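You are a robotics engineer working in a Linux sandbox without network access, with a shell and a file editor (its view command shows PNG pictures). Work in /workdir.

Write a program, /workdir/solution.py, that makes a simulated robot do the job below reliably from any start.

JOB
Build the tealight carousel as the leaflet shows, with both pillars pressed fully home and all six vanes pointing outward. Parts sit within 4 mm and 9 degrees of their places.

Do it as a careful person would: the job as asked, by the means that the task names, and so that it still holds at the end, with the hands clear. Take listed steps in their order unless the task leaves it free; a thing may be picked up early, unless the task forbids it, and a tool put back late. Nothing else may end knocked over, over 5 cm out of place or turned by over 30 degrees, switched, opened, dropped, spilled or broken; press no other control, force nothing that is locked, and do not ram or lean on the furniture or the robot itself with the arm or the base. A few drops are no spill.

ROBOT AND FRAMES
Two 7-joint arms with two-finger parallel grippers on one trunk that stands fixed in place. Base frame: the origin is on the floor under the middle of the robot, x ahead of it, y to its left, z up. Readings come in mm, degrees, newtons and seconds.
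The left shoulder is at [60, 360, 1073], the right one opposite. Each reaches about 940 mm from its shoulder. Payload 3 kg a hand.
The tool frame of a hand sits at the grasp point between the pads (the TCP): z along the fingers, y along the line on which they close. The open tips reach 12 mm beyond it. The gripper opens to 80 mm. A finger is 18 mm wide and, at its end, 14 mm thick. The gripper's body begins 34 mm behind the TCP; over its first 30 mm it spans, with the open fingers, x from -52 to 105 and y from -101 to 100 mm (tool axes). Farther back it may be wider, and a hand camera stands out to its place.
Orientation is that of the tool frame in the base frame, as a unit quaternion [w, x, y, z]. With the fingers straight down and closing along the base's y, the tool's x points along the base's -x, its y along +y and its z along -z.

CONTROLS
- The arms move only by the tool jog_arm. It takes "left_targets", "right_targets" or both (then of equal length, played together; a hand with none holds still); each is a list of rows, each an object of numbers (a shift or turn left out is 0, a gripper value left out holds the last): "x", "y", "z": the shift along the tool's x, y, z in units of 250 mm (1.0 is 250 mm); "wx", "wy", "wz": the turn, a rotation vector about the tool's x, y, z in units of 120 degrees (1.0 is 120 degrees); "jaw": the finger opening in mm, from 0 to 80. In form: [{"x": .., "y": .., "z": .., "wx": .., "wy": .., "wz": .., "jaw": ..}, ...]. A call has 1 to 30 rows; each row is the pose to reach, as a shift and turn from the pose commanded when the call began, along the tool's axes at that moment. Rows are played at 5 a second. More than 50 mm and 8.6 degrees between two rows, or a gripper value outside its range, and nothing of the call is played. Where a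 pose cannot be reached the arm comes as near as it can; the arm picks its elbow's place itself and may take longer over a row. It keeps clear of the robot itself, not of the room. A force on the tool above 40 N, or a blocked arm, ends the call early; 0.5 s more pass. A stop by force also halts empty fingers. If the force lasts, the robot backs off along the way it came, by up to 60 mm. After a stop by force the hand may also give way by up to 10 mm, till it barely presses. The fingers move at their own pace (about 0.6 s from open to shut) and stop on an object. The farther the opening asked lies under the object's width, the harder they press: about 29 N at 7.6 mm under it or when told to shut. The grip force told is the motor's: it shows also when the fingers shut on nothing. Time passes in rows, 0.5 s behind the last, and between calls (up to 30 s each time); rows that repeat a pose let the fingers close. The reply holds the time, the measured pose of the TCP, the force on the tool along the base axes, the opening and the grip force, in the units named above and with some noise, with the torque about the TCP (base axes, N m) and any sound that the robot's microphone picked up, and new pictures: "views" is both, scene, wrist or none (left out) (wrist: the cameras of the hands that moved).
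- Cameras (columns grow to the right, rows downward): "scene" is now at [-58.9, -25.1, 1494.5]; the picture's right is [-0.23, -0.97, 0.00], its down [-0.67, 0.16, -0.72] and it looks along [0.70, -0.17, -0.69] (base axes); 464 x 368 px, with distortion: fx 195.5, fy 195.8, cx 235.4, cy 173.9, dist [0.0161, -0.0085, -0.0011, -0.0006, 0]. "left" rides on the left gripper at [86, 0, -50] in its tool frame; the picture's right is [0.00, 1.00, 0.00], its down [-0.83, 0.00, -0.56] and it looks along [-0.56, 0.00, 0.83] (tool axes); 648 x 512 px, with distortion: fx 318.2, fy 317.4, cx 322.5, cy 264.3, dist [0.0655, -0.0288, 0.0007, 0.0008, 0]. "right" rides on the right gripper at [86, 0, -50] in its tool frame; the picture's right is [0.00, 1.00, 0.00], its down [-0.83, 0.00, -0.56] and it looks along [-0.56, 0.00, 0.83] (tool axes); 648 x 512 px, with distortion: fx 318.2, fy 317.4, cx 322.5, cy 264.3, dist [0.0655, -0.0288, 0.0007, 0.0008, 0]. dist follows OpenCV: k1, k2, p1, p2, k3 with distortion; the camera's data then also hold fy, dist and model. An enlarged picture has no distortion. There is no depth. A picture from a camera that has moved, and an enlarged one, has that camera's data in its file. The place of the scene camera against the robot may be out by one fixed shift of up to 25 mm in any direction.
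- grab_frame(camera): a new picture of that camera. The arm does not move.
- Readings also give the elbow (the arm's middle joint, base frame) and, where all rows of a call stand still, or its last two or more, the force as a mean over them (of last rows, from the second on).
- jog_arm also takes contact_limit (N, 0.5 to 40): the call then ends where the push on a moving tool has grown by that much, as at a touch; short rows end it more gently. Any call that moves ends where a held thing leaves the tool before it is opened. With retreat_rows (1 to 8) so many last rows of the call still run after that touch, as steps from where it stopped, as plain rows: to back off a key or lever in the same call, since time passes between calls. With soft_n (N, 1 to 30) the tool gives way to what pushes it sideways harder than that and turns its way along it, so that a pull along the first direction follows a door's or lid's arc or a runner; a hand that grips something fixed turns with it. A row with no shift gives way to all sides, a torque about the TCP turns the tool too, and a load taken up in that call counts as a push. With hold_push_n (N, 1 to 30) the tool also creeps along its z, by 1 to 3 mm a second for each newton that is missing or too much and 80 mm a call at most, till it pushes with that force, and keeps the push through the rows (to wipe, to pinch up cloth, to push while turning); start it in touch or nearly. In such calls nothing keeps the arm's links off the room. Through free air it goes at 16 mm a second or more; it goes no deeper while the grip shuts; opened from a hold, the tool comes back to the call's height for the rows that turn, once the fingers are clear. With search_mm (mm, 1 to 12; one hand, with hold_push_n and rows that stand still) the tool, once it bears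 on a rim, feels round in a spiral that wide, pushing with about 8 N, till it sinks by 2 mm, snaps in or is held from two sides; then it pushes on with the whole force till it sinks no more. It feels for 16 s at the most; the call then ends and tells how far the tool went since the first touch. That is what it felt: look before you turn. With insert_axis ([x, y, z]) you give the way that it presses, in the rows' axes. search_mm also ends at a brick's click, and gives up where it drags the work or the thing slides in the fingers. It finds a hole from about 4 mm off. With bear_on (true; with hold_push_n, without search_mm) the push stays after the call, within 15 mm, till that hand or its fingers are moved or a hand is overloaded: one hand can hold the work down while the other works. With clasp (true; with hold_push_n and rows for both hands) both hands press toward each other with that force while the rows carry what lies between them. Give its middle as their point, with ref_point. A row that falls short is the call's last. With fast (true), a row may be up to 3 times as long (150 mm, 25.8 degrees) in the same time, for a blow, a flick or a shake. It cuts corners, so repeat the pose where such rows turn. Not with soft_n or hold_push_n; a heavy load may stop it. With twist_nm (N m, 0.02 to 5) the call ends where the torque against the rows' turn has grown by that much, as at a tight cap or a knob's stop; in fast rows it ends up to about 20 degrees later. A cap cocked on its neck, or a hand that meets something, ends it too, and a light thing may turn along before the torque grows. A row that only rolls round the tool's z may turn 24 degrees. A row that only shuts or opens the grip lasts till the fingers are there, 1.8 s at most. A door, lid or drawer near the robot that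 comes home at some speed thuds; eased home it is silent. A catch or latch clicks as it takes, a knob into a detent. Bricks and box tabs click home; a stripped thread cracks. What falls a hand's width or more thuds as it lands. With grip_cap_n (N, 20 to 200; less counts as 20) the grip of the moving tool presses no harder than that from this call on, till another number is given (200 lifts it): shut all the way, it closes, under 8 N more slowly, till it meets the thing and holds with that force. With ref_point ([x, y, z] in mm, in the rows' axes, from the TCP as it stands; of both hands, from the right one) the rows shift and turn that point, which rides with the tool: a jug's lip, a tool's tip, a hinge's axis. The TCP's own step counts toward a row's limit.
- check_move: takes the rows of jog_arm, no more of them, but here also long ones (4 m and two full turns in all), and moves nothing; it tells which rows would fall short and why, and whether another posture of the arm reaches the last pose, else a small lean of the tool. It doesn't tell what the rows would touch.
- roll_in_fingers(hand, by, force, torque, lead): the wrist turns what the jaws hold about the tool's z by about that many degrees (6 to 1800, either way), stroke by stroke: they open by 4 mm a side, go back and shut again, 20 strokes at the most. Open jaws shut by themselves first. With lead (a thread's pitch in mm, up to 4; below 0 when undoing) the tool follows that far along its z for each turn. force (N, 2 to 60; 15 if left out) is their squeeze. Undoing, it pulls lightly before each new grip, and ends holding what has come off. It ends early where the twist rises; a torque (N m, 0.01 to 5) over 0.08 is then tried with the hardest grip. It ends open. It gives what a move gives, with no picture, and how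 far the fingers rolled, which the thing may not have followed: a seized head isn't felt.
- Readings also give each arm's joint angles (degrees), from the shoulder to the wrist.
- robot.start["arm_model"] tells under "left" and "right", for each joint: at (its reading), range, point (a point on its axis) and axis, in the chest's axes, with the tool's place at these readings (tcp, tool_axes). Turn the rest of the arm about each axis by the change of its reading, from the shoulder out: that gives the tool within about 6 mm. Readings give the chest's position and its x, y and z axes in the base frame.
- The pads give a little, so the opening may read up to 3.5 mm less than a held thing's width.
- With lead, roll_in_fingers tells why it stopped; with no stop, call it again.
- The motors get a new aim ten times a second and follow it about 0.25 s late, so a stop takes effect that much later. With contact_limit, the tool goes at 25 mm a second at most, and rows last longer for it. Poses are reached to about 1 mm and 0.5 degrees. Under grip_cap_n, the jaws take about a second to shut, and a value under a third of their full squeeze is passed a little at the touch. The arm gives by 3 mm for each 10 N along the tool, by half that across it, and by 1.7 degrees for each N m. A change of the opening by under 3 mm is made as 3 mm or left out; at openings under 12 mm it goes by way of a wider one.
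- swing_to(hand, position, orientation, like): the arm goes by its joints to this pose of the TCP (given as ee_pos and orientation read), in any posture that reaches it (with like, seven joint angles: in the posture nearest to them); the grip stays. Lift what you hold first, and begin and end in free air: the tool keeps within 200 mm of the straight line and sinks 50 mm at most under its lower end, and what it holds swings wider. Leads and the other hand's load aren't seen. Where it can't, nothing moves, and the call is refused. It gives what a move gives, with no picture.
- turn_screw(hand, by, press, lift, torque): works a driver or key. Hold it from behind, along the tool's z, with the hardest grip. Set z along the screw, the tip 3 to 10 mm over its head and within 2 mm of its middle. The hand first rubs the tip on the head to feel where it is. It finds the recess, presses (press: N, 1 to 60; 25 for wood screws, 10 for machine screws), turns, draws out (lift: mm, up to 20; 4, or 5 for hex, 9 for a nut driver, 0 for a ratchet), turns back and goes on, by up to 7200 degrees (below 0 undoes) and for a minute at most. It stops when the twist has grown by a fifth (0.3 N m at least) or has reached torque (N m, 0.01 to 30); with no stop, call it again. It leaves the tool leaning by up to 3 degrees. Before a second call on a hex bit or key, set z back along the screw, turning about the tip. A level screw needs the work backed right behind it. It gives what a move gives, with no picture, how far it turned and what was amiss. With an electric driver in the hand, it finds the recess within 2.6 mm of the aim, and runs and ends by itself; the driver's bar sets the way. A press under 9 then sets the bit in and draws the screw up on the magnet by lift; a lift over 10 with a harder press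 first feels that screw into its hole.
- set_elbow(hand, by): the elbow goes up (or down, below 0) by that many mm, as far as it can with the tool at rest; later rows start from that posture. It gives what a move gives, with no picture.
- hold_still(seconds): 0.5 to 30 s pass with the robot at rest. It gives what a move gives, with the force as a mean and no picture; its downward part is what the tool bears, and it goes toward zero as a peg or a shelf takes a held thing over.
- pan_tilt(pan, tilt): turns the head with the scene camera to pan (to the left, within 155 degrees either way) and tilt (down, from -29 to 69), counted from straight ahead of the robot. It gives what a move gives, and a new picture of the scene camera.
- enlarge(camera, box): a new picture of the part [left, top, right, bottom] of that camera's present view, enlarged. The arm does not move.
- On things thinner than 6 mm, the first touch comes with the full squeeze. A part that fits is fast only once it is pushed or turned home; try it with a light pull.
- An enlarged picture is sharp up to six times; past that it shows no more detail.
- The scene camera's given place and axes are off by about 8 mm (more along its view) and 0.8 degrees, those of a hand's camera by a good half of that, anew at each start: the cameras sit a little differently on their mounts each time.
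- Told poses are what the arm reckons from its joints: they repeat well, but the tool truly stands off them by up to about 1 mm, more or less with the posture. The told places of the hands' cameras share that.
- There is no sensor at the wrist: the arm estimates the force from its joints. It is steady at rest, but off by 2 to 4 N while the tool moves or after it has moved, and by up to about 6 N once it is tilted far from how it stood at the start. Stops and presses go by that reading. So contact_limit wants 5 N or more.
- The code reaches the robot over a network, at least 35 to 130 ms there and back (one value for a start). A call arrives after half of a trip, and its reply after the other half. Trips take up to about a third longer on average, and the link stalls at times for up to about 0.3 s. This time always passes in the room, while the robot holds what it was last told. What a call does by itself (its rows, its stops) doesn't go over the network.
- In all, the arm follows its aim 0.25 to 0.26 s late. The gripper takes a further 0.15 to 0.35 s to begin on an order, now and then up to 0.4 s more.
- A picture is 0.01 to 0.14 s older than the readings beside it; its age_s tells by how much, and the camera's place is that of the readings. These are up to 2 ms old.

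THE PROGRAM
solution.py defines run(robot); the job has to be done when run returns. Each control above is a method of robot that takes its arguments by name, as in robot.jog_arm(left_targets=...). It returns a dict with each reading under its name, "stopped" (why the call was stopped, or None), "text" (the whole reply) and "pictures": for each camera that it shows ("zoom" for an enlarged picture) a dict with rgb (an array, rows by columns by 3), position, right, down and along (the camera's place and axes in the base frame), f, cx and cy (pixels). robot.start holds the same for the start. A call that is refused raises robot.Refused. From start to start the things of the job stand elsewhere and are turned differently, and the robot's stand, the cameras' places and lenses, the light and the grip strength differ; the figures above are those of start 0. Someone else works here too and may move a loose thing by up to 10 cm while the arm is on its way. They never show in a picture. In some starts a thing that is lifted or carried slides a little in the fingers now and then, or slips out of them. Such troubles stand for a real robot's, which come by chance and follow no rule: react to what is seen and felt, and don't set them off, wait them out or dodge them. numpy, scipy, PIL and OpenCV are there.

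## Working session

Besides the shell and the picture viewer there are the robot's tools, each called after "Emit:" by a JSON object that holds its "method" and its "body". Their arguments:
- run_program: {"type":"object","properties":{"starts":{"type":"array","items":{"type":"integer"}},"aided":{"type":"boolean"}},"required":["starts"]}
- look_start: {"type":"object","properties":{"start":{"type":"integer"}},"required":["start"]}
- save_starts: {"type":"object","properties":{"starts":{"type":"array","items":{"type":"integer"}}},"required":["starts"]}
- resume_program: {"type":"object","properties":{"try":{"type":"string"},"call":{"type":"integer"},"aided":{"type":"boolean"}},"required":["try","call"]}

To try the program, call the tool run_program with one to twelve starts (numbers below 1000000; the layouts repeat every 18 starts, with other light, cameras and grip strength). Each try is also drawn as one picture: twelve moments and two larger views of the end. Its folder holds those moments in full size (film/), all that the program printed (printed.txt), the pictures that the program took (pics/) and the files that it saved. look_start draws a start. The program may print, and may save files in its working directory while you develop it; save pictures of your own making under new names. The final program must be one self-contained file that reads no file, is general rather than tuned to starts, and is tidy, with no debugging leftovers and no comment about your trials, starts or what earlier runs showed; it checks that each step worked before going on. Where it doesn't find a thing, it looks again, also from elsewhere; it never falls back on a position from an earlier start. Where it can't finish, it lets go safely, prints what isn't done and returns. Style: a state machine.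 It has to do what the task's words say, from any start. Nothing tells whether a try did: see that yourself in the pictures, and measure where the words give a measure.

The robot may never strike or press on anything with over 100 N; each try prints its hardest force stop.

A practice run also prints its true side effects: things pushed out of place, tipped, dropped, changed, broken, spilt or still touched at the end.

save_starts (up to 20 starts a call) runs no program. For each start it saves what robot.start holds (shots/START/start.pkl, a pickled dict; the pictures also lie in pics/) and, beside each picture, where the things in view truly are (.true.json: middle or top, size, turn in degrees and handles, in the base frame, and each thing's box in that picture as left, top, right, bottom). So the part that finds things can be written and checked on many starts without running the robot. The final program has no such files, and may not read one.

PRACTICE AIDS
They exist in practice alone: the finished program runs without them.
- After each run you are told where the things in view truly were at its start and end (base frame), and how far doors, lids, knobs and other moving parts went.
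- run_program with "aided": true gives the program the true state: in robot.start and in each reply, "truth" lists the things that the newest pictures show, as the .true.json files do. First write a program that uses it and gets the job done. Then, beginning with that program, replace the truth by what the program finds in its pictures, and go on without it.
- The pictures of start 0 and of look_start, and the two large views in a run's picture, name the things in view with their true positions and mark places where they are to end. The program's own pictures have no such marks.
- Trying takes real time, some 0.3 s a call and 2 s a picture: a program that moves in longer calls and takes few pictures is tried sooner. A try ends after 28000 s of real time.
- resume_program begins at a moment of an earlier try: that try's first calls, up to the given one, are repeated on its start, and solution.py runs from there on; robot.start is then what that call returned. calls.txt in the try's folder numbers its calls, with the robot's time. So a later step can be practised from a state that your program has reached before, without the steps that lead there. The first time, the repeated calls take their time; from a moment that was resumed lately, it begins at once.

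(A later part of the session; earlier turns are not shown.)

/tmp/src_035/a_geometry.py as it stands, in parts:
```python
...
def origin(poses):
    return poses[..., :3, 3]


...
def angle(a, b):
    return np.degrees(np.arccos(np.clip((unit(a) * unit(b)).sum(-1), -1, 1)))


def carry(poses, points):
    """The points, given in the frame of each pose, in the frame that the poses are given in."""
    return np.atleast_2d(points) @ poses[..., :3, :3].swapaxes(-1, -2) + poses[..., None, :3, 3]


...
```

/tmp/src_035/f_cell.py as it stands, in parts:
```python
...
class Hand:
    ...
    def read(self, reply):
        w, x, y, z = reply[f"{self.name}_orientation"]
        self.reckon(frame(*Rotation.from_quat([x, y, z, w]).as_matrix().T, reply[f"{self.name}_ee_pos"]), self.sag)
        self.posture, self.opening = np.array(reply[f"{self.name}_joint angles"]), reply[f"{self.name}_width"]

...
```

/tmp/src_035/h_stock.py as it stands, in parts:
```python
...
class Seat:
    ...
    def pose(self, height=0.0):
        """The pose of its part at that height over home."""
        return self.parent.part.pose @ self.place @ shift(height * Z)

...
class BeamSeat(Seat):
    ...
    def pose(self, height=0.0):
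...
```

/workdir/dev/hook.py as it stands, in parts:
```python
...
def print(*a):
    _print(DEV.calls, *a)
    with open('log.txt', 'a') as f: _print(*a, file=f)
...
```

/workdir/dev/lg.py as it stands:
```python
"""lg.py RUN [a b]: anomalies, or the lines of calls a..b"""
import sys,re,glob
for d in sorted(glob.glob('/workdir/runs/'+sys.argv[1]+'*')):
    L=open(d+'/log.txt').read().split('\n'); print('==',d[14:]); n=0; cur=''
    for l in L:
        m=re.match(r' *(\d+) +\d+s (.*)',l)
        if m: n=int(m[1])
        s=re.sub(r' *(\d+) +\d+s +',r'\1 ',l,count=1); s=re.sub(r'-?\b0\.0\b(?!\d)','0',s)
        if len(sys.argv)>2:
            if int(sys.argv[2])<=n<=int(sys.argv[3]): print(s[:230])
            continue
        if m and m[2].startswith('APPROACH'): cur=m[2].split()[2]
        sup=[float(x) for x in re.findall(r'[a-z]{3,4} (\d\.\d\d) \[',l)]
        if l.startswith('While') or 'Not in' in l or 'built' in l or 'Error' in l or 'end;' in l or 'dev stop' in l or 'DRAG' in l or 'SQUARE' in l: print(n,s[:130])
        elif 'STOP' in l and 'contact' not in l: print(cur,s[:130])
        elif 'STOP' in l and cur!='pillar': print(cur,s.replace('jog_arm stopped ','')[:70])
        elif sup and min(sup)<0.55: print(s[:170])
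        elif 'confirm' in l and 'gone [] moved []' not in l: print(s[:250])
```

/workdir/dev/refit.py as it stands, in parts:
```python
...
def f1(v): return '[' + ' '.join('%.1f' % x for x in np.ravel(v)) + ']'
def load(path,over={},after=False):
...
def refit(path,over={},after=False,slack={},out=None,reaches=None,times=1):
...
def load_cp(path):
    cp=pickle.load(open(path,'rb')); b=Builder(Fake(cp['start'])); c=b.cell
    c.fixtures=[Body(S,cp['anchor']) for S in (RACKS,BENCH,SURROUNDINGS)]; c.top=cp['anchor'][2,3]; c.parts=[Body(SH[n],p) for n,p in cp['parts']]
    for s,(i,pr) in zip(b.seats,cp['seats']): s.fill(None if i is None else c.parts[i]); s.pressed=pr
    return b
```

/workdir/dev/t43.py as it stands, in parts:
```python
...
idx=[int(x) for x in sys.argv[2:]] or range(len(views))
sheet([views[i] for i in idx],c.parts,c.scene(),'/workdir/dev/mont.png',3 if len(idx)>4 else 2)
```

```bash
cd /workdir; python3 dev/lg.py 035_start54 780 920 | cut -c1-210 | grep -v " LEG " ; python3 dev/lg.py 035_start56 770 970 | cut -c1-210 | grep -v " LEG "
```

```text
== 035_start54
780 m104 vane 0.91 [-0.8 0 -0.9 0 0 0] drift 
780 INSERT right cost 0.5 opening 6.2
789 sag right tool [0.4 0.8 0.3 -0.1 0.2 0.1] there [0.2 0.7 0.3]
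794 sag left tool [-0.2 1.6 1.0 0.1 -0.1 -0.1] there [-0.2 1.9 0.7]
796 m105 hub 0.85 [1.3 0.4 0.1 0.3 -0.4 0.3] | vane 0.95 [0.1 0 -0.3 0.6 -0.1 -0.1] misfit [1.6 38.0 1.4] drift [0.7 -1.0 -0.1]
800 m106 hub 0.89 [0 0.1 0.2 0.1 -0.1 0.2] | vane 0.95 [0 0 0 0.2 -0.1 0] misfit [1.2 17.2 0.3] drift [0.6 -0.9 0.1]
801 slide right off [0.2 0.4 0.5 -0.2 0 0] F [0.4 -0.6 -0.7] [0.6 -1.0 0.2]
806 m107 hub 0.89 [-0.6 0.6 -0.1 -0.4 -3.0 -0.8] | vane 0.94 [-1.7 0.7 -0.8 -0.1 -2.3 -0.3] misfit [0.3 0.4 2.8] drift [0.3 -0.8 -0.2]
806 APPROACH right vane cost 1.1 at [775.5 -424.4 777.5] tilt 3 w 6.5 skew [0 0 0] part tilt 3
814 m108 vane 0.91 [0.4 0.1 0.3 -0.3 0.2 0.2] drift 
819 m109 vane 0.94 [0 0 -0.5 0 0.7 0.1] drift 
819 INSERT right cost 0.6 opening 6.2
824 sag right tool [1.0 0.6 0.3 -0.2 0.1 0.4] there [0.9 0.4 0.3]
825 sag left tool [-0.4 1.3 1.3 0.2 -0.2 -0.1] there [-0.5 1.6 0.8]
827 m110 hub 0.88 [1.6 0.9 0.3 -0.2 -0.3 0.2] | vane 0.96 [0 0.1 -0.2 0.4 -0.1 -0.1] misfit [1.5 38.1 0.8] drift [0.8 0 -0.1]
831 m111 hub 0.92 [-0.1 0.1 0.1 0.1 -0.1 0.1] | vane 0.97 [0 0 0 0.2 0.1 0] misfit [0.2 17.1 0.3] drift [0.7 -0.1 -0.1]
832 slide right off [-0.3 0 0.2 0 -0.3 0.1] F [1.5 -1.5 -1.4] [0.4 -2.1 -0.4]
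837 m112 hub 0.91 [0.3 -0.3 -0.1 0.3 3.1 0] | vane 0.95 [1.6 -0.4 -0.6 0 2.5 0.1] misfit [0.3 0.6 2.6] drift [0.7 0 -0.1]
837 APPROACH right vane cost 1.6 at [576.0 30.9 763.0] tilt 22 w 6.5 skew [5.5 0 0.2] part tilt 30
844 m113 vane 0.09 [0 0.1 0 0 0 0] drift 
While in state 'approach': the vane is not where it was.
844 RECOVER 
844 SURVEY 
878 confirm: gone [] moved []
878 search vane colour 0.03 edges 0.62 doubt 0.00 [1021.1 -408.5 744.1] tilt 84
878 search vane colour 0.03 edges 0.62 doubt 0.00 [1021.6 -408.1 744.1] tilt 84
878 search vane colour -0.03 edges 0.63 doubt 0.00 [950.3 -387.4 757.0] tilt 151
878 parts 19 seated 18 top 739.9 [794.1 -24.8 739.9]
878 APPROACH right vane cost 0.9 at [723.3 -424.7 777.9] tilt 4 w 6.5 skew [0 0 0] part tilt 4
883 m114 vane 0.92 [0.6 0.4 0.1 -0.4 0.4 0] drift 
888 m115 vane 0.92 [0 0 -0.4 0 0.2 -0.1] drift 
888 INSERT right cost 0.4 opening 6.2
893 sag right tool [-0.8 -0.3 0.4 0 -0.1 -0.1] there [-0.7 -0.3 0.4]
898 sag left tool [-0.2 -0.3 0.9 0 0 0.1] there [0 -0.2 0.9]
900 m116 hub 0.85 [-0.4 -0.2 0.5 -0.2 -0.1 0.4] | vane 0.95 [0 0 0 -0.1 -0.2 0.1] misfit [2.1 38.1 0.9] drift [-0.3 -0.3 0.6]
904 m117 hub 0.87 [0.1 0.2 0 0.1 0 0.2] | vane 0.95 [0 0 0 -0.1 0 0] misfit [1.5 17.0 0.2] drift [-0.2 -0.3 0.5]
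908 m118 hub 0.88 [-0.2 0 -0.1 0 0 0] | vane 0.95 [0 0 0 0 0 0] misfit [0.7 17.2 0.2] drift [-0.4 -0.4 0.5]
909 slide right off [0.6 -0.3 0.2 0.2 0.1 -0.1] F [0.5 -2.0 -0.3] [-0.9 -1.9 0.2]
914 m119 hub 0.90 [0.2 0.4 0.1 0 -1.4 0.3] | vane 0.95 [-0.9 0.5 0.2 -0.8 -0.7 -0.1] misfit [0.2 0.5 2.6] drift [-0.3 -0.1 0.6]
While in state 'single_out': no vane is in sight.
914 RECOVER 
914 SURVEY 
== 035_start56
773 sag right tool [-0.2 0.4 0.8 0 -0.2 0.3] there [0 0.3 0.7]
777 sag left tool [-4.2 3.4 1.5 -0.2 -0.4 0.4] there [-2.1 3.6 2.4]
779 m116 hub 0.85 [0.8 0.3 -0.7 -0.3 -0.1 0.2] | vane 0.91 [0.1 -0.1 -0.4 0.1 -0.4 0.1] misfit [1.1 40.2 0.6] drift [0.6 -0.6 -0.8]
783 mend right [-1.0 2.3 0]
783 m117 hub 0.80 [-0.8 2.4 0 0.3 0 0.1] | vane 0.95 [0 0 0.1 0 0 0] misfit [0.3 16.9 0.6] drift [0.4 0.1 -1.0]
784 slide right off [-0.3 0.4 0.3 0 -0.1 0.2] F [-0.7 -0.8 0.9] [-1.2 0.6 1.7]
789 m118 hub 0.90 [0.7 0.5 -0.1 -1.5 2.3 0.4] | vane 0.95 [1.6 0.9 -0.6 -0.9 1.6 0] misfit [0.3 0.5 2.6] drift [0.3 0.2 -1.0]
789 APPROACH right vane cost 1.5 at [775.6 -424.9 777.7] tilt 4 w 6.5 skew [0 0 0] part tilt 4
798 m119 vane 0.94 [0.2 1.0 0 -0.7 0 0.1] drift 
803 m120 vane 0.95 [-0.1 0 -0.4 0.1 0.7 0.1] drift 
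803 INSERT right cost 0.6 opening 6.2
812 sag right tool [-2.3 -1.4 2.1 0.2 -0.5 -0.1] there [-1.8 -1.2 2.0]
818 sag left tool [-1.5 -0.8 0.4 0 -0.2 0.3] there [-1.1 0.4 1.1]
820 m121 hub 0.88 [0.2 -0.2 0.6 0 0.3 -0.4] | vane 0.95 [-0.8 0 1.0 -0.1 -0.2 -0.1] misfit [1.6 39.0 1.0] drift [-0.2 -0.6 1.0]
824 m122 hub 0.89 [-0.3 0.3 -0.1 -0.1 0 0] | vane 0.94 [-0.1 0 0 0 -0.1 0] misfit [0.8 17.0 0.5] drift [-0.4 -0.4 1.0]
825 slide right off [0.3 -0.2 0.6 -0.2 -0.1 0.3] F [0 1.1 0.2] [0.4 1.1 2.8]
827 slide right off [-1.3 -0.4 0.2 0.1 -0.1 0] F [0 0.9 0.3] [-0.4 0.3 0.6]
830 mend right [-0.3 -2.1 -1.3]
830 m123 hub 0.84 [0 -2.2 -1.0 -0.4 0 -0.6] | vane 0.94 [-0.2 -1.3 -0.6 0.9 -0.2 -1.1] misfit [0.6 0.5 2.3] drift [-0.8 -1.7 0.5]
830 APPROACH left vane cost 5.9 at [522.3 92.7 758.2] tilt 25 w 1.8 skew [-9.3 0 1.2] part tilt 84
837 m124 vane 0.09 [-0.2 -0.1 0 0 0 0.5] drift 
While in state 'approach': the vane is not where it was.
837 RECOVER 
837 SURVEY 
872 confirm: gone [] moved [('hub', '[1.7 0.7 -1.4 0.2 0.1 -0.1]'), ('vane', '[1.8 0.2 -1.4 0.3 0.1 0]'), ('vane', '[1.8 0.6 -1.6 0 -0.5 0.1]')]
872 search vane colour 0.04 edges 0.62 doubt 0.00 [1025.0 -403.3 743.9] tilt 84
872 search vane colour 0.04 edges 0.62 doubt 0.00 [1024.7 -402.9 743.9] tilt 84
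872 search vane colour 0.04 edges 0.62 doubt 0.00 [1025.2 -406.5 743.9] tilt 84
872 parts 19 seated 16 top 739.8 [794.4 -25.0 739.8]
872 APPROACH right vane cost 2.1 at [620.8 -157.9 762.4] tilt 27 w 6.5 skew [0 0 0] part tilt 29
878 m125 vane 0.92 [-0.3 0.5 -0.1 0.4 0.5 -0.6] drift 
883 m126 vane 0.90 [0.2 0 0.2 -0.1 0.5 0.2] drift 
883 INSERT right cost 0.9 opening 6.5
888 sag right tool [1.3 -0.5 0.6 0.1 0.2 0.3] there [1.1 -0.5 0.7]
891 sag left tool [0.3 0.8 0.3 0 0 0] there [0.2 0.8 0.2]
893 m127 hub 0.86 [0.8 -0.2 0.4 -0.1 -0.1 0.1] | vane 0.94 [-0.1 0 0 0.1 0 -0.1] misfit [2.0 38.0 0.5] drift [0.4 0.1 0.1]
897 m128 hub 0.87 [0.1 0 0 0.1 0 -0.1] | vane 0.94 [0 0 -0.1 -0.2 0.1 -0.1] misfit [1.5 17.0 0.6] drift [0.3 0 0.1]
898 slide right off [-0.4 0.2 0.7 0.1 -0.3 0.1] F [-0.2 -0.7 0.2] [1.1 0.1 2.4]
903 mend right [-3.0 -4.0 0.2]
903 m129 hub 0.90 [-2.5 -2.0 -0.3 1.0 0.3 3.4] | vane 0.96 [-0.8 -1.6 -0.2 -0.6 0 3.9] misfit [0.6 0.4 2.3] drift [-1.4 -0.9 0.5]
903 APPROACH right vane cost 1.1 at [723.6 -425.2 777.9] tilt 4 w 6.5 skew [0 0 0] part tilt 4
908 m130 vane 0.92 [0.5 1.4 0 -0.2 0.1 -0.3] drift 
913 m131 vane 0.92 [0.3 0 -0.3 -0.1 0.5 0.2] drift 
913 INSERT right cost 0.6 opening 6.2
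920 sag right tool [-1.5 -2.1 0.8 0.5 -0.3 0.2] there [-1.2 -1.6 0.8]
921 sag left tool [-0.5 0 1.4 0.2 -0.1 0] there [-0.2 0.7 0.6]
923 m132 hub 0.88 [-0.2 0.2 0.8 0.5 0 0.2] | vane 0.94 [0 0 -0.2 0.1 -0.3 -0.2] misfit [1.7 37.7 0.4] drift [-0.5 -0.8 0.4]
927 m133 hub 0.88 [0.1 0 0.2 0.1 0 0] | vane 0.95 [0 0 -0.2 0.2 -0.1 0] misfit [0.9 17.2 0.3] drift [-0.5 -1.0 0.2]
928 slide right off [-0.1 0.4 0.9 -0.1 0.1 0.1] F [-0.5 1.1 0.2] [-0.3 -0.4 1.4]
933 m134 hub 0.93 [-0.2 0 -0.2 -1.5 -0.5 -0.6] | vane 0.95 [-0.4 0.1 -0.3 -1.3 0.4 -0.8] misfit [0.3 0.4 2.7] drift [-0.5 -0.8 0.2]
933 APPROACH right vane cost 1.0 at [671.5 -425.2 778.1] tilt 4 w 6.5 skew [0 0 0] part tilt 4
940 m135 vane 0.92 [0.3 1.2 -0.2 -0.1 0.2 -0.2] drift 
945 m136 vane 0.91 [0 0 -0.5 -0.1 1.6 0.1] drift 
945 INSERT right cost 0.5 opening 6.2
949 sag right tool [-1.3 0.3 0.4 -0.2 -0.4 0.3] there [-1.0 0.1 0.4]
955 sag left tool [-1.3 -1.3 0.7 0.3 0 0.1] there [-1.1 -0.7 0.6]
957 mend right [2.5 -0.2 -0.1]
957 m137 hub 0.85 [2.0 2.0 0.5 -0.7 0.1 0.2] | vane 0.95 [0 0 -0.2 -0.3 -0.7 0] misfit [0.5 38.7 1.2] drift [0.9 1.4 0.5]
961 m138 hub 0.86 [0 -0.1 0 0.1 0 -0.4] | vane 0.96 [0 0 0 0 -0.1 0.1] misfit [1.2 16.4 0.5] drift [1.2 1.1 0.4]
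962 slide right off [0 0.1 0.3 0 -0.2 -0.1] F [-0.3 0.1 0.3] [-0.2 0.8 0.9]
967 m139 hub 0.86 [0 0.2 -0.2 1.4 0.1 0.9] | vane 0.93 [0.2 -0.4 -0.2 0.5 0.2 0.9] misfit [0.2 0.5 2.5] drift [1.2 1.1 0.3]
While in state 'single_out': no vane is in sight.
967 RECOVER 
967 SURVEY 
```

```bash
cd /workdir && ls dev; cat runs/035_start54/pics/$(ls runs/035_start54/pics | grep json | sed -n 20p); ls runs/035_start54/pics | wc -l; grep -n "search vane" runs/035_start54/log.txt | head; grep -n "search vane" runs/035_start56/log.txt | head;  grep -n "SURVEY" runs/035_start5[46]/log.txt | cut -c1-70 | head -24
```

```text
a.log
b.log
ba.py
bal.py
cal18.pkl
col.pkl
dbgway.py
dims.py
dry.py
e1.py
e2.py
e3.py
e4.py
e5.py
e6.py
ed.py
fail11.pkl
fail16.pkl
fail6.pkl
hook.py
kin.py
lay0.pkl
lay1.pkl
lay10.pkl
lay11.pkl
lay12.pkl
lay13.pkl
lay14.pkl
lay15.pkl
lay16.pkl
lay17.pkl
lay2.pkl
lay3.pkl
lay4.pkl
lay5.pkl
lay6.pkl
lay7.pkl
lay8.pkl
lay9.pkl
lg.py
lib.py
lib0.py
m1.png
meas.py
mont.png
mont.py
new0.pkl
new1.pkl
new10.pkl
new11.pkl
new12.pkl
new13.pkl
new14.pkl
new15.pkl
new16.pkl
new17.pkl
new2.pkl
new3.pkl
new4.pkl
new5.pkl
new6.pkl
new7.pkl
new8.pkl
new9.pkl
par.sh
refit.py
stat.py
sw.pkl
t1.py
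t10.py
t11.py
t12.py
t13.py
t14.py
t15.py
t16.py
t17.py
t18.py
t19.py
t2.py
t20.py
t21.py
t22.py
t23.py
t24.py
t25.py
t26.py
t27.py
t28.py
t29.py
t3.py
t30.py
t31.py
t32.py
t33.py
t34.py
t35.py
t4.py
t40.py
t41.py
t42.py
t43.py
t44.py
t45.py
t46.py
t47.py
t48.py
t49.py
t5.py
t50.py
t51.py
t52.py
t53.py
t54.py
t55.py
t56.py
t57.py
t58.py
t59.py
t6.py
t60.py
t61.py
t62.py
t63.py
t64.py
t65.py
t66.py
t67.py
t68.py
t69.py
t7.py
t70.py
t71.py
t72.py
t73.py
t74.py
t75.py
t76.py
t8.py
t80.py
t81.py
t82.py
t83.py
t84.py
t85.py
t86.py
t87.py
t88.py
t8a.log
t8b.log
t9.py
v1.py
v2.py
v3.py
why.py
x1.py
{"position": [714.3, -295.2, 844.4], "right": [-0.9458, 0.3245, -0.0013], "down": [0.232, 0.679, 0.6966], "along": [0.2269, 0.6586, -0.7174], "f": 720.7, "cx": 307.9, "cy": 116.6, "age_s": 0.088}734
316:878 1430s    search vane colour 0.03 edges 0.62 doubt 0.00 [1021.1 -408.5 744.1] tilt 84
317:878 1430s    search vane colour 0.03 edges 0.62 doubt 0.00 [1021.6 -408.1 744.1] tilt 84
318:878 1430s    search vane colour -0.03 edges 0.63 doubt 0.00 [950.3 -387.4 757.0] tilt 151
339:948 1533s    search vane colour -0.02 edges 0.69 doubt 0.00 [951.3 -387.4 757.0] tilt 151
340:948 1533s    search vane colour 0.08 edges 0.70 doubt 0.10 [1034.9 -368.5 745.2] tilt 95
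341:948 1533s    search vane colour 0.07 edges 0.70 doubt 0.10 [1034.7 -368.5 745.2] tilt 94
347:981 1589s    search vane colour 0.01 edges 0.62 doubt 0.00 [989.1 -313.5 744.1] tilt 84
348:981 1589s    search vane colour 0.01 edges 0.62 doubt 0.00 [1031.9 -328.2 744.1] tilt 84
349:981 1589s    search vane colour 0.00 edges 0.62 doubt 0.00 [1037.7 -349.5 744.1] tilt 84
355:1016 1647s    search vane colour 0.15 edges 0.62 doubt 0.00 [1038.9 -358.5 744.1] tilt 84
338:872 1326s    search vane colour 0.04 edges 0.62 doubt 0.00 [1025.0 -403.3 743.9] tilt 84
339:872 1326s    search vane colour 0.04 edges 0.62 doubt 0.00 [1024.7 -402.9 743.9] tilt 84
340:872 1326s    search vane colour 0.04 edges 0.62 doubt 0.00 [1025.2 -406.5 743.9] tilt 84
385:1001 1524s    search vane colour 0.10 edges 0.80 doubt 0.00 [1038.0 -361.6 743.9] tilt 84
runs/035_start54/log.txt:1:  0    0s SURVEY 
runs/035_start54/log.txt:193:494  766s SURVEY 
runs/035_start54/log.txt:310:844 1384s SURVEY 
runs/035_start54/log.txt:334:914 1488s SURVEY 
runs/035_start54/log.txt:343:948 1533s SURVEY 
runs/035_start54/log.txt:351:981 1589s SURVEY 
runs/035_start54/log.txt:361:1016 1647s SURVEY 
runs/035_start54/log.txt:369:1047 1700s SURVEY 
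runs/035_start54/log.txt:378:1080 1755s SURVEY 
runs/035_start54/log.txt:390:1115 1813s SURVEY 
runs/035_start54/log.txt:398:1147 1868s SURVEY 
runs/035_start54/log.txt:405:1179 1924s SURVEY 
runs/035_start54/log.txt:411:1209 1975s SURVEY 
runs/035_start54/log.txt:418:1242 2028s SURVEY 
runs/035_start54/log.txt:430:1278 2084s SURVEY 
runs/035_start56/log.txt:1:  0    0s SURVEY 
runs/035_start56/log.txt:64:145  191s SURVEY 
runs/035_start56/log.txt:333:837 1279s SURVEY 
runs/035_start56/log.txt:380:967 1477s SURVEY 
runs/035_start56/log.txt:389:1001 1524s SURVEY 
runs/035_start56/log.txt:397:1035 1582s SURVEY 
runs/035_start56/log.txt:404:1068 1636s SURVEY 
runs/035_start56/log.txt:412:1103 1693s SURVEY 
runs/035_start56/log.txt:420:1138 1747s SURVEY 
```

```bash
cd /workdir && cat dev/refit.py | head -40; cat > dev/spot.py <<'E'
"""spot.py RUN x y z [r] [first last]: crops of all pictures that show a spot"""
import sys,glob,json,cv2,numpy as np,os
run=sys.argv[1]; p=np.array(list(map(float,sys.argv[2:5]))); r=float(sys.argv[5]) if len(sys.argv)>5 else 90
lo,hi=(int(sys.argv[6]),int(sys.argv[7])) if len(sys.argv)>7 else (0,9999)
out=[]
for f in sorted(glob.glob(f'/workdir/runs/{run}/pics/*.json'),key=lambda f:int(os.path.basename(f).split('_')[0])):
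    n=int(os.path.basename(f).split('_')[0])
    if not lo<=n<=hi: continue
    j=json.load(open(f)); d=p-j['position']; z=d@j['along']
    if z<30: continue
    u=j['cx']+j['f']*(d@j['right'])/z; v=j['cy']+j['f']*(d@j['down'])/z
    im=cv2.imread(f[:-5]+'.png'); h,w=im.shape[:2]
    if not (0<u<w and 0<v<h): continue
    s=80/(j['f']*r/z); M=np.array([[s,0,80-s*u],[0,s,80-s*v]])
    c=cv2.warpAffine(im,M,(160,160)); cv2.putText(c,str(n),(2,14),0,0.5,(0,255,255),1); out.append(c)
print(len(out))
out=out[-48:]
while len(out)%8: out.append(0*out[0])
cv2.imwrite('/workdir/dev/mont.png',np.vstack([np.hstack(out[i:i+8]) for i in range(0,len(out),8)]))
E
python3 dev/spot.py 035_start54 576 10 750 110 0 1000
```

```text
import glob,pickle,sys
exec('\n\n'.join(open(f).read() for f in sorted(glob.glob('/workdir/src/*.py'))))
np.set_printoptions(precision=1,suppress=True,linewidth=200)
SH={S.name:S for S in list(KIT)+[RACKS,BENCH,SURROUNDINGS]}
def f1(v): return '[' + ' '.join('%.1f' % x for x in np.ravel(v)) + ']'
def load(path,over={},after=False):
    d=pickle.load(open(path,'rb')); S=dict(SH,**over); loose={}
    for n,before,grip,sl,aft in d['loose']:
        b=Body(S[n],aft if after else before); b.grip=grip; loose[b]=sl
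    scene=[Body(S[n],p) for n,p in d['scene']]+list(loose); views=[]
    for v in d['views']:
        bl=[Body(hand_shape(round(o),h!=v['hand']),t) for h,t,o in d['hands']]
        views.append(View(dict(rgb=cv2.imdecode(v['jpg'],1),f=v['f'],cx=v['cx'],cy=v['cy']),v['pose'],v['hand'],v['cast'],bl))
    return loose,views,scene,d
def refit(path,over={},after=False,slack={},out=None,reaches=None,times=1):
    loose,views,scene,d=load(path,over,after); before={b:b.pose for b in loose}; piv={b:b.pivot for b in loose}
    loose={b:slack.get(b.shape.name,s) for b,s in loose.items()}
    for _ in range(times): sup=fit(loose,views,scene,reaches or d['reaches'],d['drift'])[0]
    txt=' | '.join('%s %.2f %s'%(b.shape.name[:4],sup[b],f1(step_between(HERE,inverse(piv[b])@b.pose@inverse(before[b])@piv[b]))) for b in loose)
    if out:
        ims=[]
        for v in views:
            v.pose=v.fitted; im=np.clip(v.rgb[...,::-1]*1.2,0,255).astype('u1').copy()
            for b in loose:
                pts=outline(b,v,scene,200)[0]
                if len(pts):
                    for x,y in v.project(carry(b.pose,pts))[0]: cv2.circle(im,(int(x*16),int(y*16)),8,(255,255,0),-1,cv2.LINE_AA,4)
            ims.append(cv2.resize(im[::-1,::-1],(648,512)))
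        cv2.imwrite(out,np.hstack(ims))
    return txt,sup,loose
class Fake:
    Refused=Exception
    def __init__(s,start): s.start=start
def load_sv(path):
    d=pickle.load(open(path,'rb')); cp=d['cp']; b=Builder(Fake(cp['start'])); c=b.cell
    c.fixtures=[Body(S,cp['anchor']) for S in (RACKS,BENCH,SURROUNDINGS)]; c.top=cp['anchor'][2,3]; c.parts=[Body(SH[n],p) for n,p in cp['parts']]
    for s,(i,pr) in zip(b.seats,cp['seats']): s.fill(None if i is None else c.parts[i]); s.pressed=pr
    views=[]
    for v in d['views']:
        bl=[Body(SH[n] if n in SH else Shape(n,[Lump(x) for x in L]),p) for n,p,L in v['blockers']]
48
```

View /workdir/dev/mont.png

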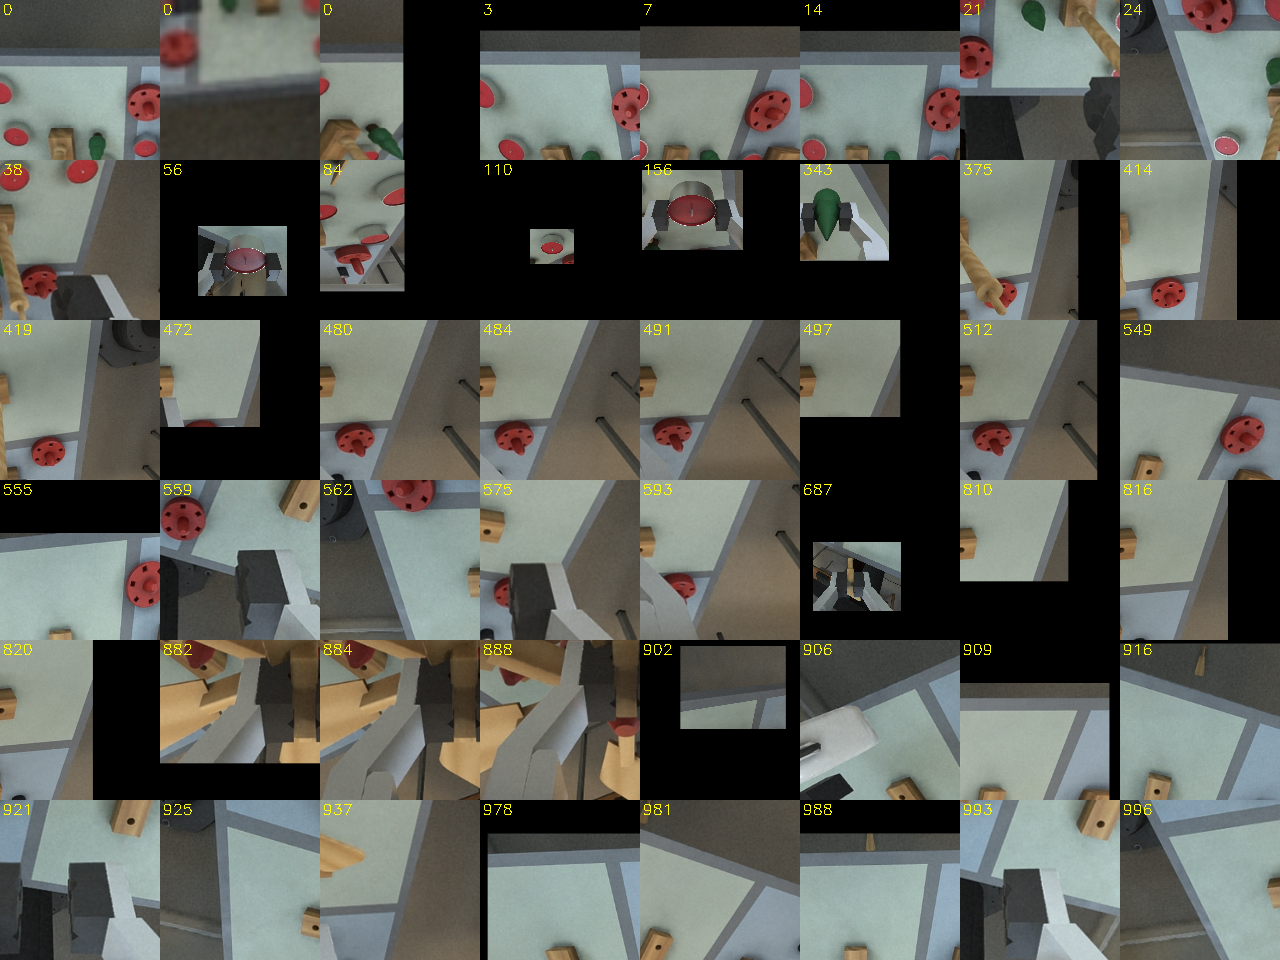

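```bash
cd /workdir && for r in 54 56; do grep -n -A7 -B4 "PUT_DOWN" runs/035_start$r/log.txt | grep -v LEG | cut -c1-190 | tail -42; echo; done; grep -n "BENCH\|SURROUNDINGS\|RACKS =" src/b_parts.py; python3 - <<'E'
import sys; sys.argv=['x']
exec(open('/workdir/dev/refit.py').read())
for r,cp in (('54','cp837'),('56','cp830')):
    b=load_cp(f'/workdir/runs/035_start{r}/{cp}.pkl')
    for p in b.cell.parts:
        if not p.seat:
            c=carry(p.pose,p.shape.corners); print(r,p.shape.name,f1(origin(p.pose)),'centre',f1(p.centre),'xmin %.0f xmax %.0f'%(c[:,0].min(),c[:,0].max()),'tilt %.0f'%angle(p.pose[:3,2],Z))
E
```

```text
5- 31   43s APPROACH left tealight cost 3.3 at [747.1 41.0 760.5] tilt 1 w 38.0 skew [-0.2 0.0 -0.0] part tilt 1
6- 36   78s    m001 teal 0.97 [0.4 -0.8 1.3 -0.6 -0.5 -0.1] drift 
7- 39   85s    slide left off [0.4 1.0 -0.4 -0.0 -0.0 -0.0] F [-0.8 1.0 0.3] [-0.1 2.2 0.5]
8- 41   86s    m002 teal 0.95 [1.2 0.1 -0.2 0.1 0.6 -0.0] drift 
9: 41   86s PUT_DOWN left cost 5.6 opening 36.5
10- 46   93s    m003 teal 0.96 [0.2 0.0 -0.1 0.0 0.1 -0.0] drift 
11- 47   96s    STOP jog_arm stopped in row 12 (left hand): contact
12- 47   96s    slide left off [1.5 -0.2 3.7 0.2 -0.1 -0.2] F [0.2 0.6 0.7] [0.4 -0.9 0.4]
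13- 49  100s APPROACH right tealight cost 1.7 at [700.9 108.0 760.6] tilt 9 w 38.0 skew [-0.0 -0.0 0.0] part tilt 1
14- 58  115s    m004 teal 0.94 [0.4 0.6 1.1 0.7 -0.5 -0.6] drift 
15- 63  123s    m005 teal 0.89 [0.6 0.0 0.0 -0.0 -0.1 -0.0] drift 
16- 63  123s INSERT right cost 0.4 opening 36.7
--
80-227  345s    m030 tree 0.93 [0.2 0.1 0.1 -0.5 0.0 -0.3] drift 
81-232  353s    m031 tree 0.86 [0.1 -0.4 -0.4 -2.9 4.2 -0.1] drift 
82:232  353s PUT_DOWN left cost 6.3 opening 19.9
83-240  369s    m032 tree 0.85 [-0.0 -0.0 -0.0 0.1 0.1 0.0] drift 
84-241  372s    STOP jog_arm stopped in row 12 (left hand): contact
85-241  372s    slide left off [0.4 -0.6 2.6 0.2 -0.2 0.1] F [0.7 1.0 -1.7] [-1.2 1.4 0.9]
86-243  376s APPROACH right tree cost 1.8 at [684.5 35.1 780.2] tilt 40 w 21.0 skew [0.0 0.0 -0.0] part tilt 0
89-253  392s    m033 tree 0.92 [0.4 -0.2 0.2 -0.1 -0.0 -0.5] drift 
--
233-620 1002s    sag left tool [0.1 -0.4 0.2 -0.0 0.6 0.5] there [0.8 -0.3 0.1]
234-622 1002s    m082 vane 0.91 [0.0 -0.0 -0.0 -0.1 -0.2 0.0] drift [0.0 0.1 -0.1]
235-628 1013s    m083 vane 0.88 [0.1 0.1 -0.1 0.1 0.3 0.2] drift 
236:629 1016s PUT_DOWN left cost 7.9 opening 6.2
237-634 1027s    m084 vane 0.93 [0.2 0.1 -0.2 0.1 -0.0 -0.1] drift 
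238-635 1030s    slide left off [0.5 -0.3 2.1 -0.1 -0.0 -0.1] F [1.5 0.0 2.8] [-1.8 2.2 6.5]
239-637 1034s    SOUND jog_arm heard: thud
240-637 1034s    slide left off [-0.8 0.6 -2.7 -0.0 0.0 0.0] F [-0.8 1.1 1.6] [-0.9 2.1 0.1]
241-637 1034s APPROACH right vane cost 9.1 at [632.7 -223.7 755.7] tilt 5 w 12.8 skew [6.9 -0.0 -3.6] part tilt 83
242-643 1050s    m085 vane 0.96 [0.4 0.1 0.2 -0.1 0.0 -0.2] drift 
243-643 1050s    eased -1.0

142:362  502s PUT_DOWN left cost 6.4 opening 20.2
143-366  510s    m053 tree 0.83 [0.0 0.0 -0.0 0.0 0.2 0.0] drift 
144-367  513s    slide left off [0.5 -0.2 2.7 0.0 -0.2 -0.1] F [-0.5 -2.5 1.0] [-0.5 -1.0 6.3]
145-369  517s    slide left off [-0.3 0.8 -2.9 -0.0 -0.0 0.0] F [0.1 -1.3 0.7] [-0.6 -1.7 -0.1]
146-369  517s APPROACH right tree cost 1.5 at [773.1 -95.6 780.1] tilt 30 w 21.0 skew [0.0 0.0 -0.0] part tilt 0
147-378  533s    m054 tree 0.91 [-0.1 -0.1 0.9 -0.9 0.4 0.1] drift 
148-383  541s    m055 tree 0.78 [0.4 -0.0 0.0 0.0 -1.9 -0.0] drift 
149-383  541s INSERT right cost 1.2 opening 20.2
--
163-419  597s    m060 turn 0.95 [0.8 -1.4 0.2 0.0 1.3 0.9] drift 
164-419  597s APPROACH right tree cost 1.4 at [595.6 -76.0 780.4] tilt 20 w 21.0 skew [-0.0 0.0 0.0] part tilt 0
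165-427  612s    m061 tree 0.80 [0.4 -0.2 0.1 -0.5 0.6 -0.2] drift 
166-432  620s    m062 tree 0.73 [-0.0 -0.0 -0.0 0.3 -0.5 0.1] drift 
167:432  620s PUT_DOWN right cost 6.4 opening 20.2
168-435  622s    m063 tree 0.82 [0.1 0.1 -0.2 0.4 0.2 0.2] drift 
169-436  626s    STOP jog_arm stopped in row 12 (right hand): contact
170-436  626s    slide right off [0.3 0.1 2.3 -0.3 -0.3 0.1] F [0.5 -0.6 0.4] [0.6 -0.9 2.3]
171-438  629s APPROACH right tree cost 1.4 at [592.3 -78.9 780.4] tilt 20 w 21.0 skew [-0.0 0.0 0.0] part tilt 0
172-442  633s    m064 tree 0.78 [0.7 -0.5 0.2 -0.5 0.5 -0.2] drift 
173-447  642s    m065 tree 0.82 [0.1 0.1 -0.3 0.3 1.0 0.1] drift 
174-447  642s INSERT right cost 1.0 opening 20.2
--
222-561  815s APPROACH right vane cost 3.8 at [564.8 -363.3 755.4] tilt 5 w 12.8 skew [5.1 0.0 1.6] part tilt 83
223-567  832s    m082 vane 0.97 [0.2 0.9 0.2 0.0 0.2 -0.1] drift 
224-567  832s    eased -1.0
225-572  840s    m083 vane 0.94 [0.6 0.1 0.1 -1.2 -0.5 -0.5] drift 
226:572  840s PUT_DOWN right cost 5.7 opening 12.4
228-578  848s    m084 vane 0.94 [0.0 -0.0 -0.0 -0.1 -0.0 0.1] drift 
229-579  852s    slide right off [0.2 0.3 2.0 -0.1 -0.0 0.1] F [-0.6 0.2 0.8] [-0.7 -0.5 5.9]
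230-580  854s    SOUND jog_arm heard: thud
231-581  856s    slide right off [0.1 -0.4 -2.1 0.0 -0.0 -0.0] F [0.4 0.6 1.8] [-0.1 0.4 0.6]
232-581  856s APPROACH right beam cost 0.6 at [621.5 -199.9 754.8] tilt 1 w 21.6 skew [0.0 0.0 0.0] part tilt 1
--
290-739 1108s    m111 vane 0.93 [0.7 0.5 0.0 -0.4 -0.4 -0.3] drift 
291-742 1115s    slide right off [0.9 -0.2 -0.1 -0.1 -0.2 -0.2] F [-4.6 1.7 1.2] [0.7 0.5 0.5]
292-744 1116s    m112 vane 0.94 [0.5 0.2 -0.1 1.7 -0.9 0.1] drift 
293:744 1116s PUT_DOWN right cost 8.0 opening 6.4
295-752 1132s    m113 vane 0.94 [-0.1 0.0 0.0 -0.1 0.1 0.1] drift 
296-753 1136s    slide right off [0.6 0.1 1.9 -0.0 0.0 -0.1] F [-0.2 -1.7 0.0] [-0.7 -1.9 4.4]
297-755 1140s    slide right off [0.1 -0.4 -1.6 -0.1 -0.0 0.0] F [0.1 0.3 2.7] [0.1 -1.2 -1.8]
298-755 1140s APPROACH right vane cost 2.4 at [827.2 -424.1 778.3] tilt 5 w 6.5 skew [2.8 -0.0 0.0] part tilt 4
300-762 1151s    m114 vane 0.90 [0.0 1.0 0.1 -0.4 0.1 -0.1] drift 

192:RACKS = Shape("racks", [
197:BENCH = Shape("bench", [box((FRONT, 500), (-622, 1200), (-40, 0))])
199:SURROUNDINGS = Shape("surroundings", [
54 vane [723.4 -410.2 764.8] centre [723.4 -453.2 763.5] xmin 707 xmax 740 tilt 4
54 vane [590.9 36.6 752.7] centre [548.4 36.9 745.8] xmin 501 xmax 596 tilt 30
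56 vane [590.2 70.9 743.9] centre [550.2 85.6 750.1] xmin 501 xmax 597 tilt 84
56 vane [608.9 -168.0 752.6] centre [649.3 -154.8 745.7] xmin 604 xmax 697 tilt 30
56 vane [671.7 -410.4 765.2] centre [671.6 -453.4 763.9] xmin 655 xmax 688 tilt 4
56 vane [723.6 -410.5 764.9] centre [723.7 -453.5 763.6] xmin 707 xmax 740 tilt 4
```

```bash
cd /workdir && cat src/b_parts.py
```

```text
# ---------------------------------------------------------------------------------------------------------------------
# Models of the parts, of the bench and of the hands
# ---------------------------------------------------------------------------------------------------------------------


class Mark:
    """A closed outline on a face of a lump: the mouth of a chamfered hole, or a patch of colour."""

    def __init__(self, loop, colour, chamfer=0.0, up=1):
        self.colour, self.corners, self.centre = colour, loop, loop.mean(0)
        edges = np.stack([loop, np.roll(loop, -1, 0)], axis=1)
        normal = np.tile(up * Z, (len(loop), 1))
        self.edges, self.must_face, self.must_not_face = edges, normal, -normal
        if chamfer:
            inward = unit(self.centre - edges.mean(1))
            width = length(self.centre - edges.mean(1)).mean()
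            mouth = self.centre + (edges - self.centre) * (1 + chamfer / width)
            self.edges = np.concatenate([edges - chamfer * up * Z, mouth])
            self.must_face = np.concatenate([inward + normal, normal])
            self.must_not_face = np.concatenate([-normal, inward + normal])


def hole(radius, z, centre=(0, 0), chamfer=1.0, up=1):
    return Mark(circle(radius, z, centre, 24), "shade", chamfer, up)


def square_hole(side, pose, chamfer=1.0):
    corners = np.array([(1, 1, 0), (-1, 1, 0), (-1, -1, 0), (1, -1, 0)]) * side / 2
    return Mark(carry(pose, corners), "shade", chamfer)


class Shape:
    """A kind of thing. It is the same after a turn about its z by 360 / symmetry degrees; 0 stands for round.

    usual and fallen list which of its directions may point up while it lies on a level top; racked lists the poses
    that it may have in the racks.
    """

    def __init__(self, name, lumps, marks=(), symmetry=1, usual=(Z,), fallen=(), racked=()):
        self.name, self.lumps, self.marks, self.symmetry, self.racked = name, lumps, marks, symmetry, racked
        self.pieces = [lump for lump in lumps if lump.colour] + list(marks)
        self.colours = np.array([piece.colour for piece in self.pieces])
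        self.corners = np.concatenate([lump.corners for lump in lumps])
        self.centre = (self.corners.min(0) + self.corners.max(0)) / 2
        self.radius = length(self.corners - self.centre).max()
        self.solids = joined([lump.solids for lump in lumps])
        self.usual = [self.grounded(levelled(up)) for up in usual]
        self.fallen = [self.grounded(levelled(up)) for up in fallen]

    def grounded(self, poses):
        return shift(np.multiply.outer(-carry(poses, self.corners)[..., 2].min(-1), Z)) @ poses

    def dots(self):
        """Points spread over the coloured surfaces, by colour."""
        found = {}
        for piece in self.pieces:
            if isinstance(piece, Lump):
                points = piece.skin(self.radius / 14)
                points = points - 0.5 * unit(points - piece.centre)
            else:
                points = piece.centre + np.concatenate([(piece.corners - piece.centre) * k for k in (0.95, 0.5)])
            if piece.colour not in ("shade", "metal"):
                found.setdefault(piece.colour, []).append(points)
        found = {colour: RANDOM.permutation(np.concatenate(points)) for colour, points in found.items()}
        weights = {colour: len(points) ** 0.5 for colour, points in found.items()}
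        return {colour: found[colour][:int(64 * w / sum(weights.values()))] for colour, w in weights.items()}


class Body:
    """A thing at a pose. Once built in it knows its seat; while it is held, grip is the tool's pose in its frame."""

    def __init__(self, shape, pose):
        self.shape, self.pose, self.seat, self.grip = shape, pose, None, None

    @property
    def pivot(self):
        """The frame in which it is apt to shift and turn."""
        return shift(origin(self.pose)) if self.grip is None else self.pose @ self.grip

    @property
    def riders(self):
        """The parts that are built directly on it."""
        return [seat.part for seat in self.seat.children if seat.part] if self.seat else []

    @property
    def markers(self):
        """The riders that show how it is turned."""
        return [rider for rider in self.riders if rider.shape in (TREE, VANE)]

    def move_to(self, pose, but=()):
        """Moves it together with what is built on it."""
        for rider in self.riders:
            if rider not in but:
                rider.move_to(pose @ inverse(self.pose) @ rider.pose, but)
        self.pose = pose

    @property
    def centre(self):
        return carry(self.pose, self.shape.centre)[0]

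    @property
    def solids(self):
        return self.shape.solids.at(self.pose)


def tipped(*degrees):
    return [about(Y, a)[:3, 2] for a in degrees]


RACK_TOP = 23.8
BASE_TOP, RING_HEIGHT = 24.3, 5.5
RINGS = [(x, y) for x in (-40.0, 40.0) for y in (-61.0, 61.0)]
PILLAR_X = 72.0
BASE = Shape(
    "base",
    [lathe([(98, 1), (99.7, 3.8), (99.7, BASE_TOP - 2), (97.4, BASE_TOP)], "walnut", corners=48)]
    + [lathe([(21.7, BASE_TOP), (21.7, BASE_TOP + RING_HEIGHT)], "brass", ring) for ring in RINGS],
    [hole(3, BASE_TOP, (0, 0), 1.5)] + [hole(4.05, BASE_TOP, (x, 0), 1.5) for x in (-PILLAR_X, PILLAR_X)],
    symmetry=2)

CUP_TOP = 14.5
TEALIGHT = Shape(
    "tealight",
    [lathe([(19, 0), (19, CUP_TOP)], "metal"), lathe([(0.7, CUP_TOP), (0.7, 16)], corners=8)],
    [Mark(circle(18.6, CUP_TOP), "red")],
    symmetry=0, fallen=tipped(180, 90))

DISC_TOP, TREE_X, SPINDLE_TOP = 32.5, 30.0, 210.0
TURNTABLE = Shape(
    "turntable",
    [lathe([(43, DISC_TOP - 9), (44, DISC_TOP - 8), (44, DISC_TOP - 1), (43, DISC_TOP)], "white", corners=48),
     lathe([(7, DISC_TOP), (7, 117.7), (3.6, 127)], "wood"),
     lathe([(2.8, 127), (2.8, SPINDLE_TOP - 2.3), (1.5, SPINDLE_TOP)], "brass", corners=16),
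     lathe([(1.5, 0), (2.8, 2), (2.8, DISC_TOP - 9)], "brass", corners=16)],
    [hole(9, DISC_TOP, (x, 0), 0.8) for x in (-TREE_X, TREE_X)],
    symmetry=2, usual=tipped(0, 29.3), fallen=tipped(103))

TREE = Shape(
    "tree",
    [lathe([(13.4, 13.3), (13.4, 23), (8.4, 31)], "green"),
     lathe([(10.5, 31), (10.5, 37.3), (5.6, 46)], "green"),
     lathe([(7.4, 46), (0.3, 63.3)], "green"),
     lathe([(7.8, 0), (8.6, 0.8), (8.6, 13.3)], "walnut")],
    symmetry=0, fallen=tipped(101, 68))

PILLAR_HEIGHT = 128.0
PILLAR = Shape(
    "pillar",
    [lathe([(6.9, 11), (8, 18), (8, 110), (7, 117)], "wood"),
     lathe([(9.5, 0), (9.5, 7.8), (7.7, 11)], "wood"),
     lathe([(7.4, 117), (9.5, 120.3), (9.5, PILLAR_HEIGHT)], "wood"),
     lathe([(3, PILLAR_HEIGHT), (3, 149), (1.7, 150.3)], "wood", corners=16),
     lathe([(2.6, -17.8), (4, -16.4), (4, 0)], "wood", corners=16)],
    symmetry=0, usual=(), fallen=tipped(90), racked=[shift((x, 0, RACK_TOP)) for x in range(-105, 106, 15)])

BEAM_TOP = 10.0
BEAM = Shape(
    "beam",
    # As lumps of their own, the short ends get their due weight in a fit.
    [box(xs, (-11, 11), (0, BEAM_TOP), "walnut", bevel=0.9) for xs in ((-85.5, 85.5), (-86, -84), (84, 86))],
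    [hole(3.3, z, (x, 0), 1.8, up) for x in (-PILLAR_X, 0, PILLAR_X) for z, up in ((BEAM_TOP, 1), (0, -1))],
    symmetry=2, fallen=[Y])

FINIAL = Shape("finial", [lathe([(9, 0), (9, 12.9), (8, 18), (3, 26)], "red")], symmetry=0, fallen=tipped(95))

HUB_TOP = 16.0
VANE_SEATS = about(Z, np.arange(0, 360, 60.0)) @ shift((22, 0, HUB_TOP))
HUB = Shape(
    "hub",
    [lathe([(28, 0), (29, 1), (29, HUB_TOP - 1), (28, HUB_TOP)], "red", corners=48),
     lathe([(8, HUB_TOP), (8, 34), (4, 40)], "red")],
    [square_hole(5.2, seat) for seat in VANE_SEATS],
    symmetry=6, fallen=tipped(135))

VANE_DROOP = 3.5
BLADE = shift((0, 0, 6.25)) @ about(X, 28.0)
# Turned over like this, a vane differs only by its peg.
VANE_FLIP = BLADE @ about(X, 180.0) @ inverse(BLADE)
BLADE_EDGE = [(29, 10.1), (82.5, 18.6), (87.2, 16.5), (89.7, 12.2)]
VANE = Shape(
    "vane",
    [Lump(np.array([(x, s * y, z) for x, y in BLADE_EDGE for s in (-1, 1) for z in (-0.9, 0.9)]), "wood", BLADE),
     box((-3.7, 31.7), (-3.4, 3.4), (0, 12.6), "wood"),
     box((-2.35, 2.35), (-2.35, 2.35), (-13, 0), "wood")],
    usual=[(0.14, -0.99, 0.1), (-0.19, -0.46, 0.87), (-0.12, 0.47, -0.88)],
    fallen=[(0, 0.73, -0.69), (0, -0.88, 0.47)],
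    racked=[shift((x, -385, RACK_TOP)) @ about(Z, yaw) @ about(Y, VANE_DROOP)
            for x in range(-175, 86, 13) for yaw in (-90.0, 90.0)])

# What stands fixed on the bench and around it, counted from the middle of the pillar rack's underside.
RACKS = Shape("racks", [
    box((-124.6, 124.6), (-17.6, 17.6), (0, RACK_TOP), "wood"),
    box((-194, 104), (-396.3, -373.7), (0, RACK_TOP), "wood"),
    box((-120.2, 105.2), (163.1, 206.9), (0, 33), "wood")])
FRONT = -250.0
BENCH = Shape("bench", [box((FRONT, 500), (-622, 1200), (-40, 0))])
LEAFLET = shift((143, 0, 0)) @ about(Y, 30.0)
SURROUNDINGS = Shape("surroundings", [
    box((-900, 500), (-700, -622), (-700, 900)),
    box((-1200, -405), (-700, -562), (335, 420)),
    box((330, 500), (-700, 1200), (0, 900)),
    box((0, 40), (-432, -10), (0, 330), pose=LEAFLET),
    box((0, 40), (189, 620), (0, 400), pose=LEAFLET),
    *(lathe([(radius, 33), (radius, top)], centre=(x, 185), corners=12)
      for x, radius, top in ((-100, 8, 58), (-42, 13, 81), (16, 12, 89), (77, 16.5, 127))),
    box((-85, 125), (255, 1200), (0, 110)),
    box((-205, -115), (250, 1200), (0, 35))])

PAD_TIP = 12.0
PALM = [box((-20, 20), (-101, 101), (-105, -34)),
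        box((-53, -20), (-16, 16), (-78, -44)),
        lathe([(44, -270), (44, -105)], corners=16),
        box((-25, 25), (-92, 60), (-150, -105))]
CAMERA_MOUNT = [box((73, 107), (-14, 14), (-78, -45)),
                box((-35, 35), (-8, 8), (-7, 7), pose=shift((50, 0, -82)) @ about(Y, -24.0))]


def finger(side, opening):
    pose = about(Z, 90.0 - 90 * side) @ shift((0, opening / 2, 0))
    return [box((-9.2, 9.2), (-PAD_TIP, 5.5), (0, 14), pose=pose @ about(X, -90.0), rounding=4.5),
            box((-10, 10), (-4, 4), (-11, 11), pose=pose @ shift((0, 16, -14)) @ about(X, 30.0)),
            box((-10.5, 10.5), (9, 26), (-34, -22), pose=pose)]


@functools.cache
def hand_shape(opening, camera=True):
    return Shape("hand", finger(1, opening) + finger(-1, opening) + PALM + CAMERA_MOUNT * camera)


def hand_solids(tools, openings):
    """The solids of a hand at each tool pose. The first is one pad, the fourth the other."""
    shut = hand_shape(0).solids
    sides = np.array([1, 1, 1, -1, -1, -1] + [0] * len(PALM + CAMERA_MOUNT))
    spread = shift(np.multiply.outer(openings, sides)[..., None] * Y / 2)
    return shut._replace(poses=tools[..., None, :, :] @ spread @ shut.poses)


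PAD_EDGE = [(9.2, -5), (9.2, 5.6), (8.1, 10.1), (5.6, PAD_TIP)]
OPEN_PADS = Shape("pads", [
    Lump(np.array([(s * x, y, z) for x, z in PAD_EDGE for s in (-1, 1) for y in (40, 48.9)]), "black", about(Z, side))
    for side in (0.0, 180.0)])
```

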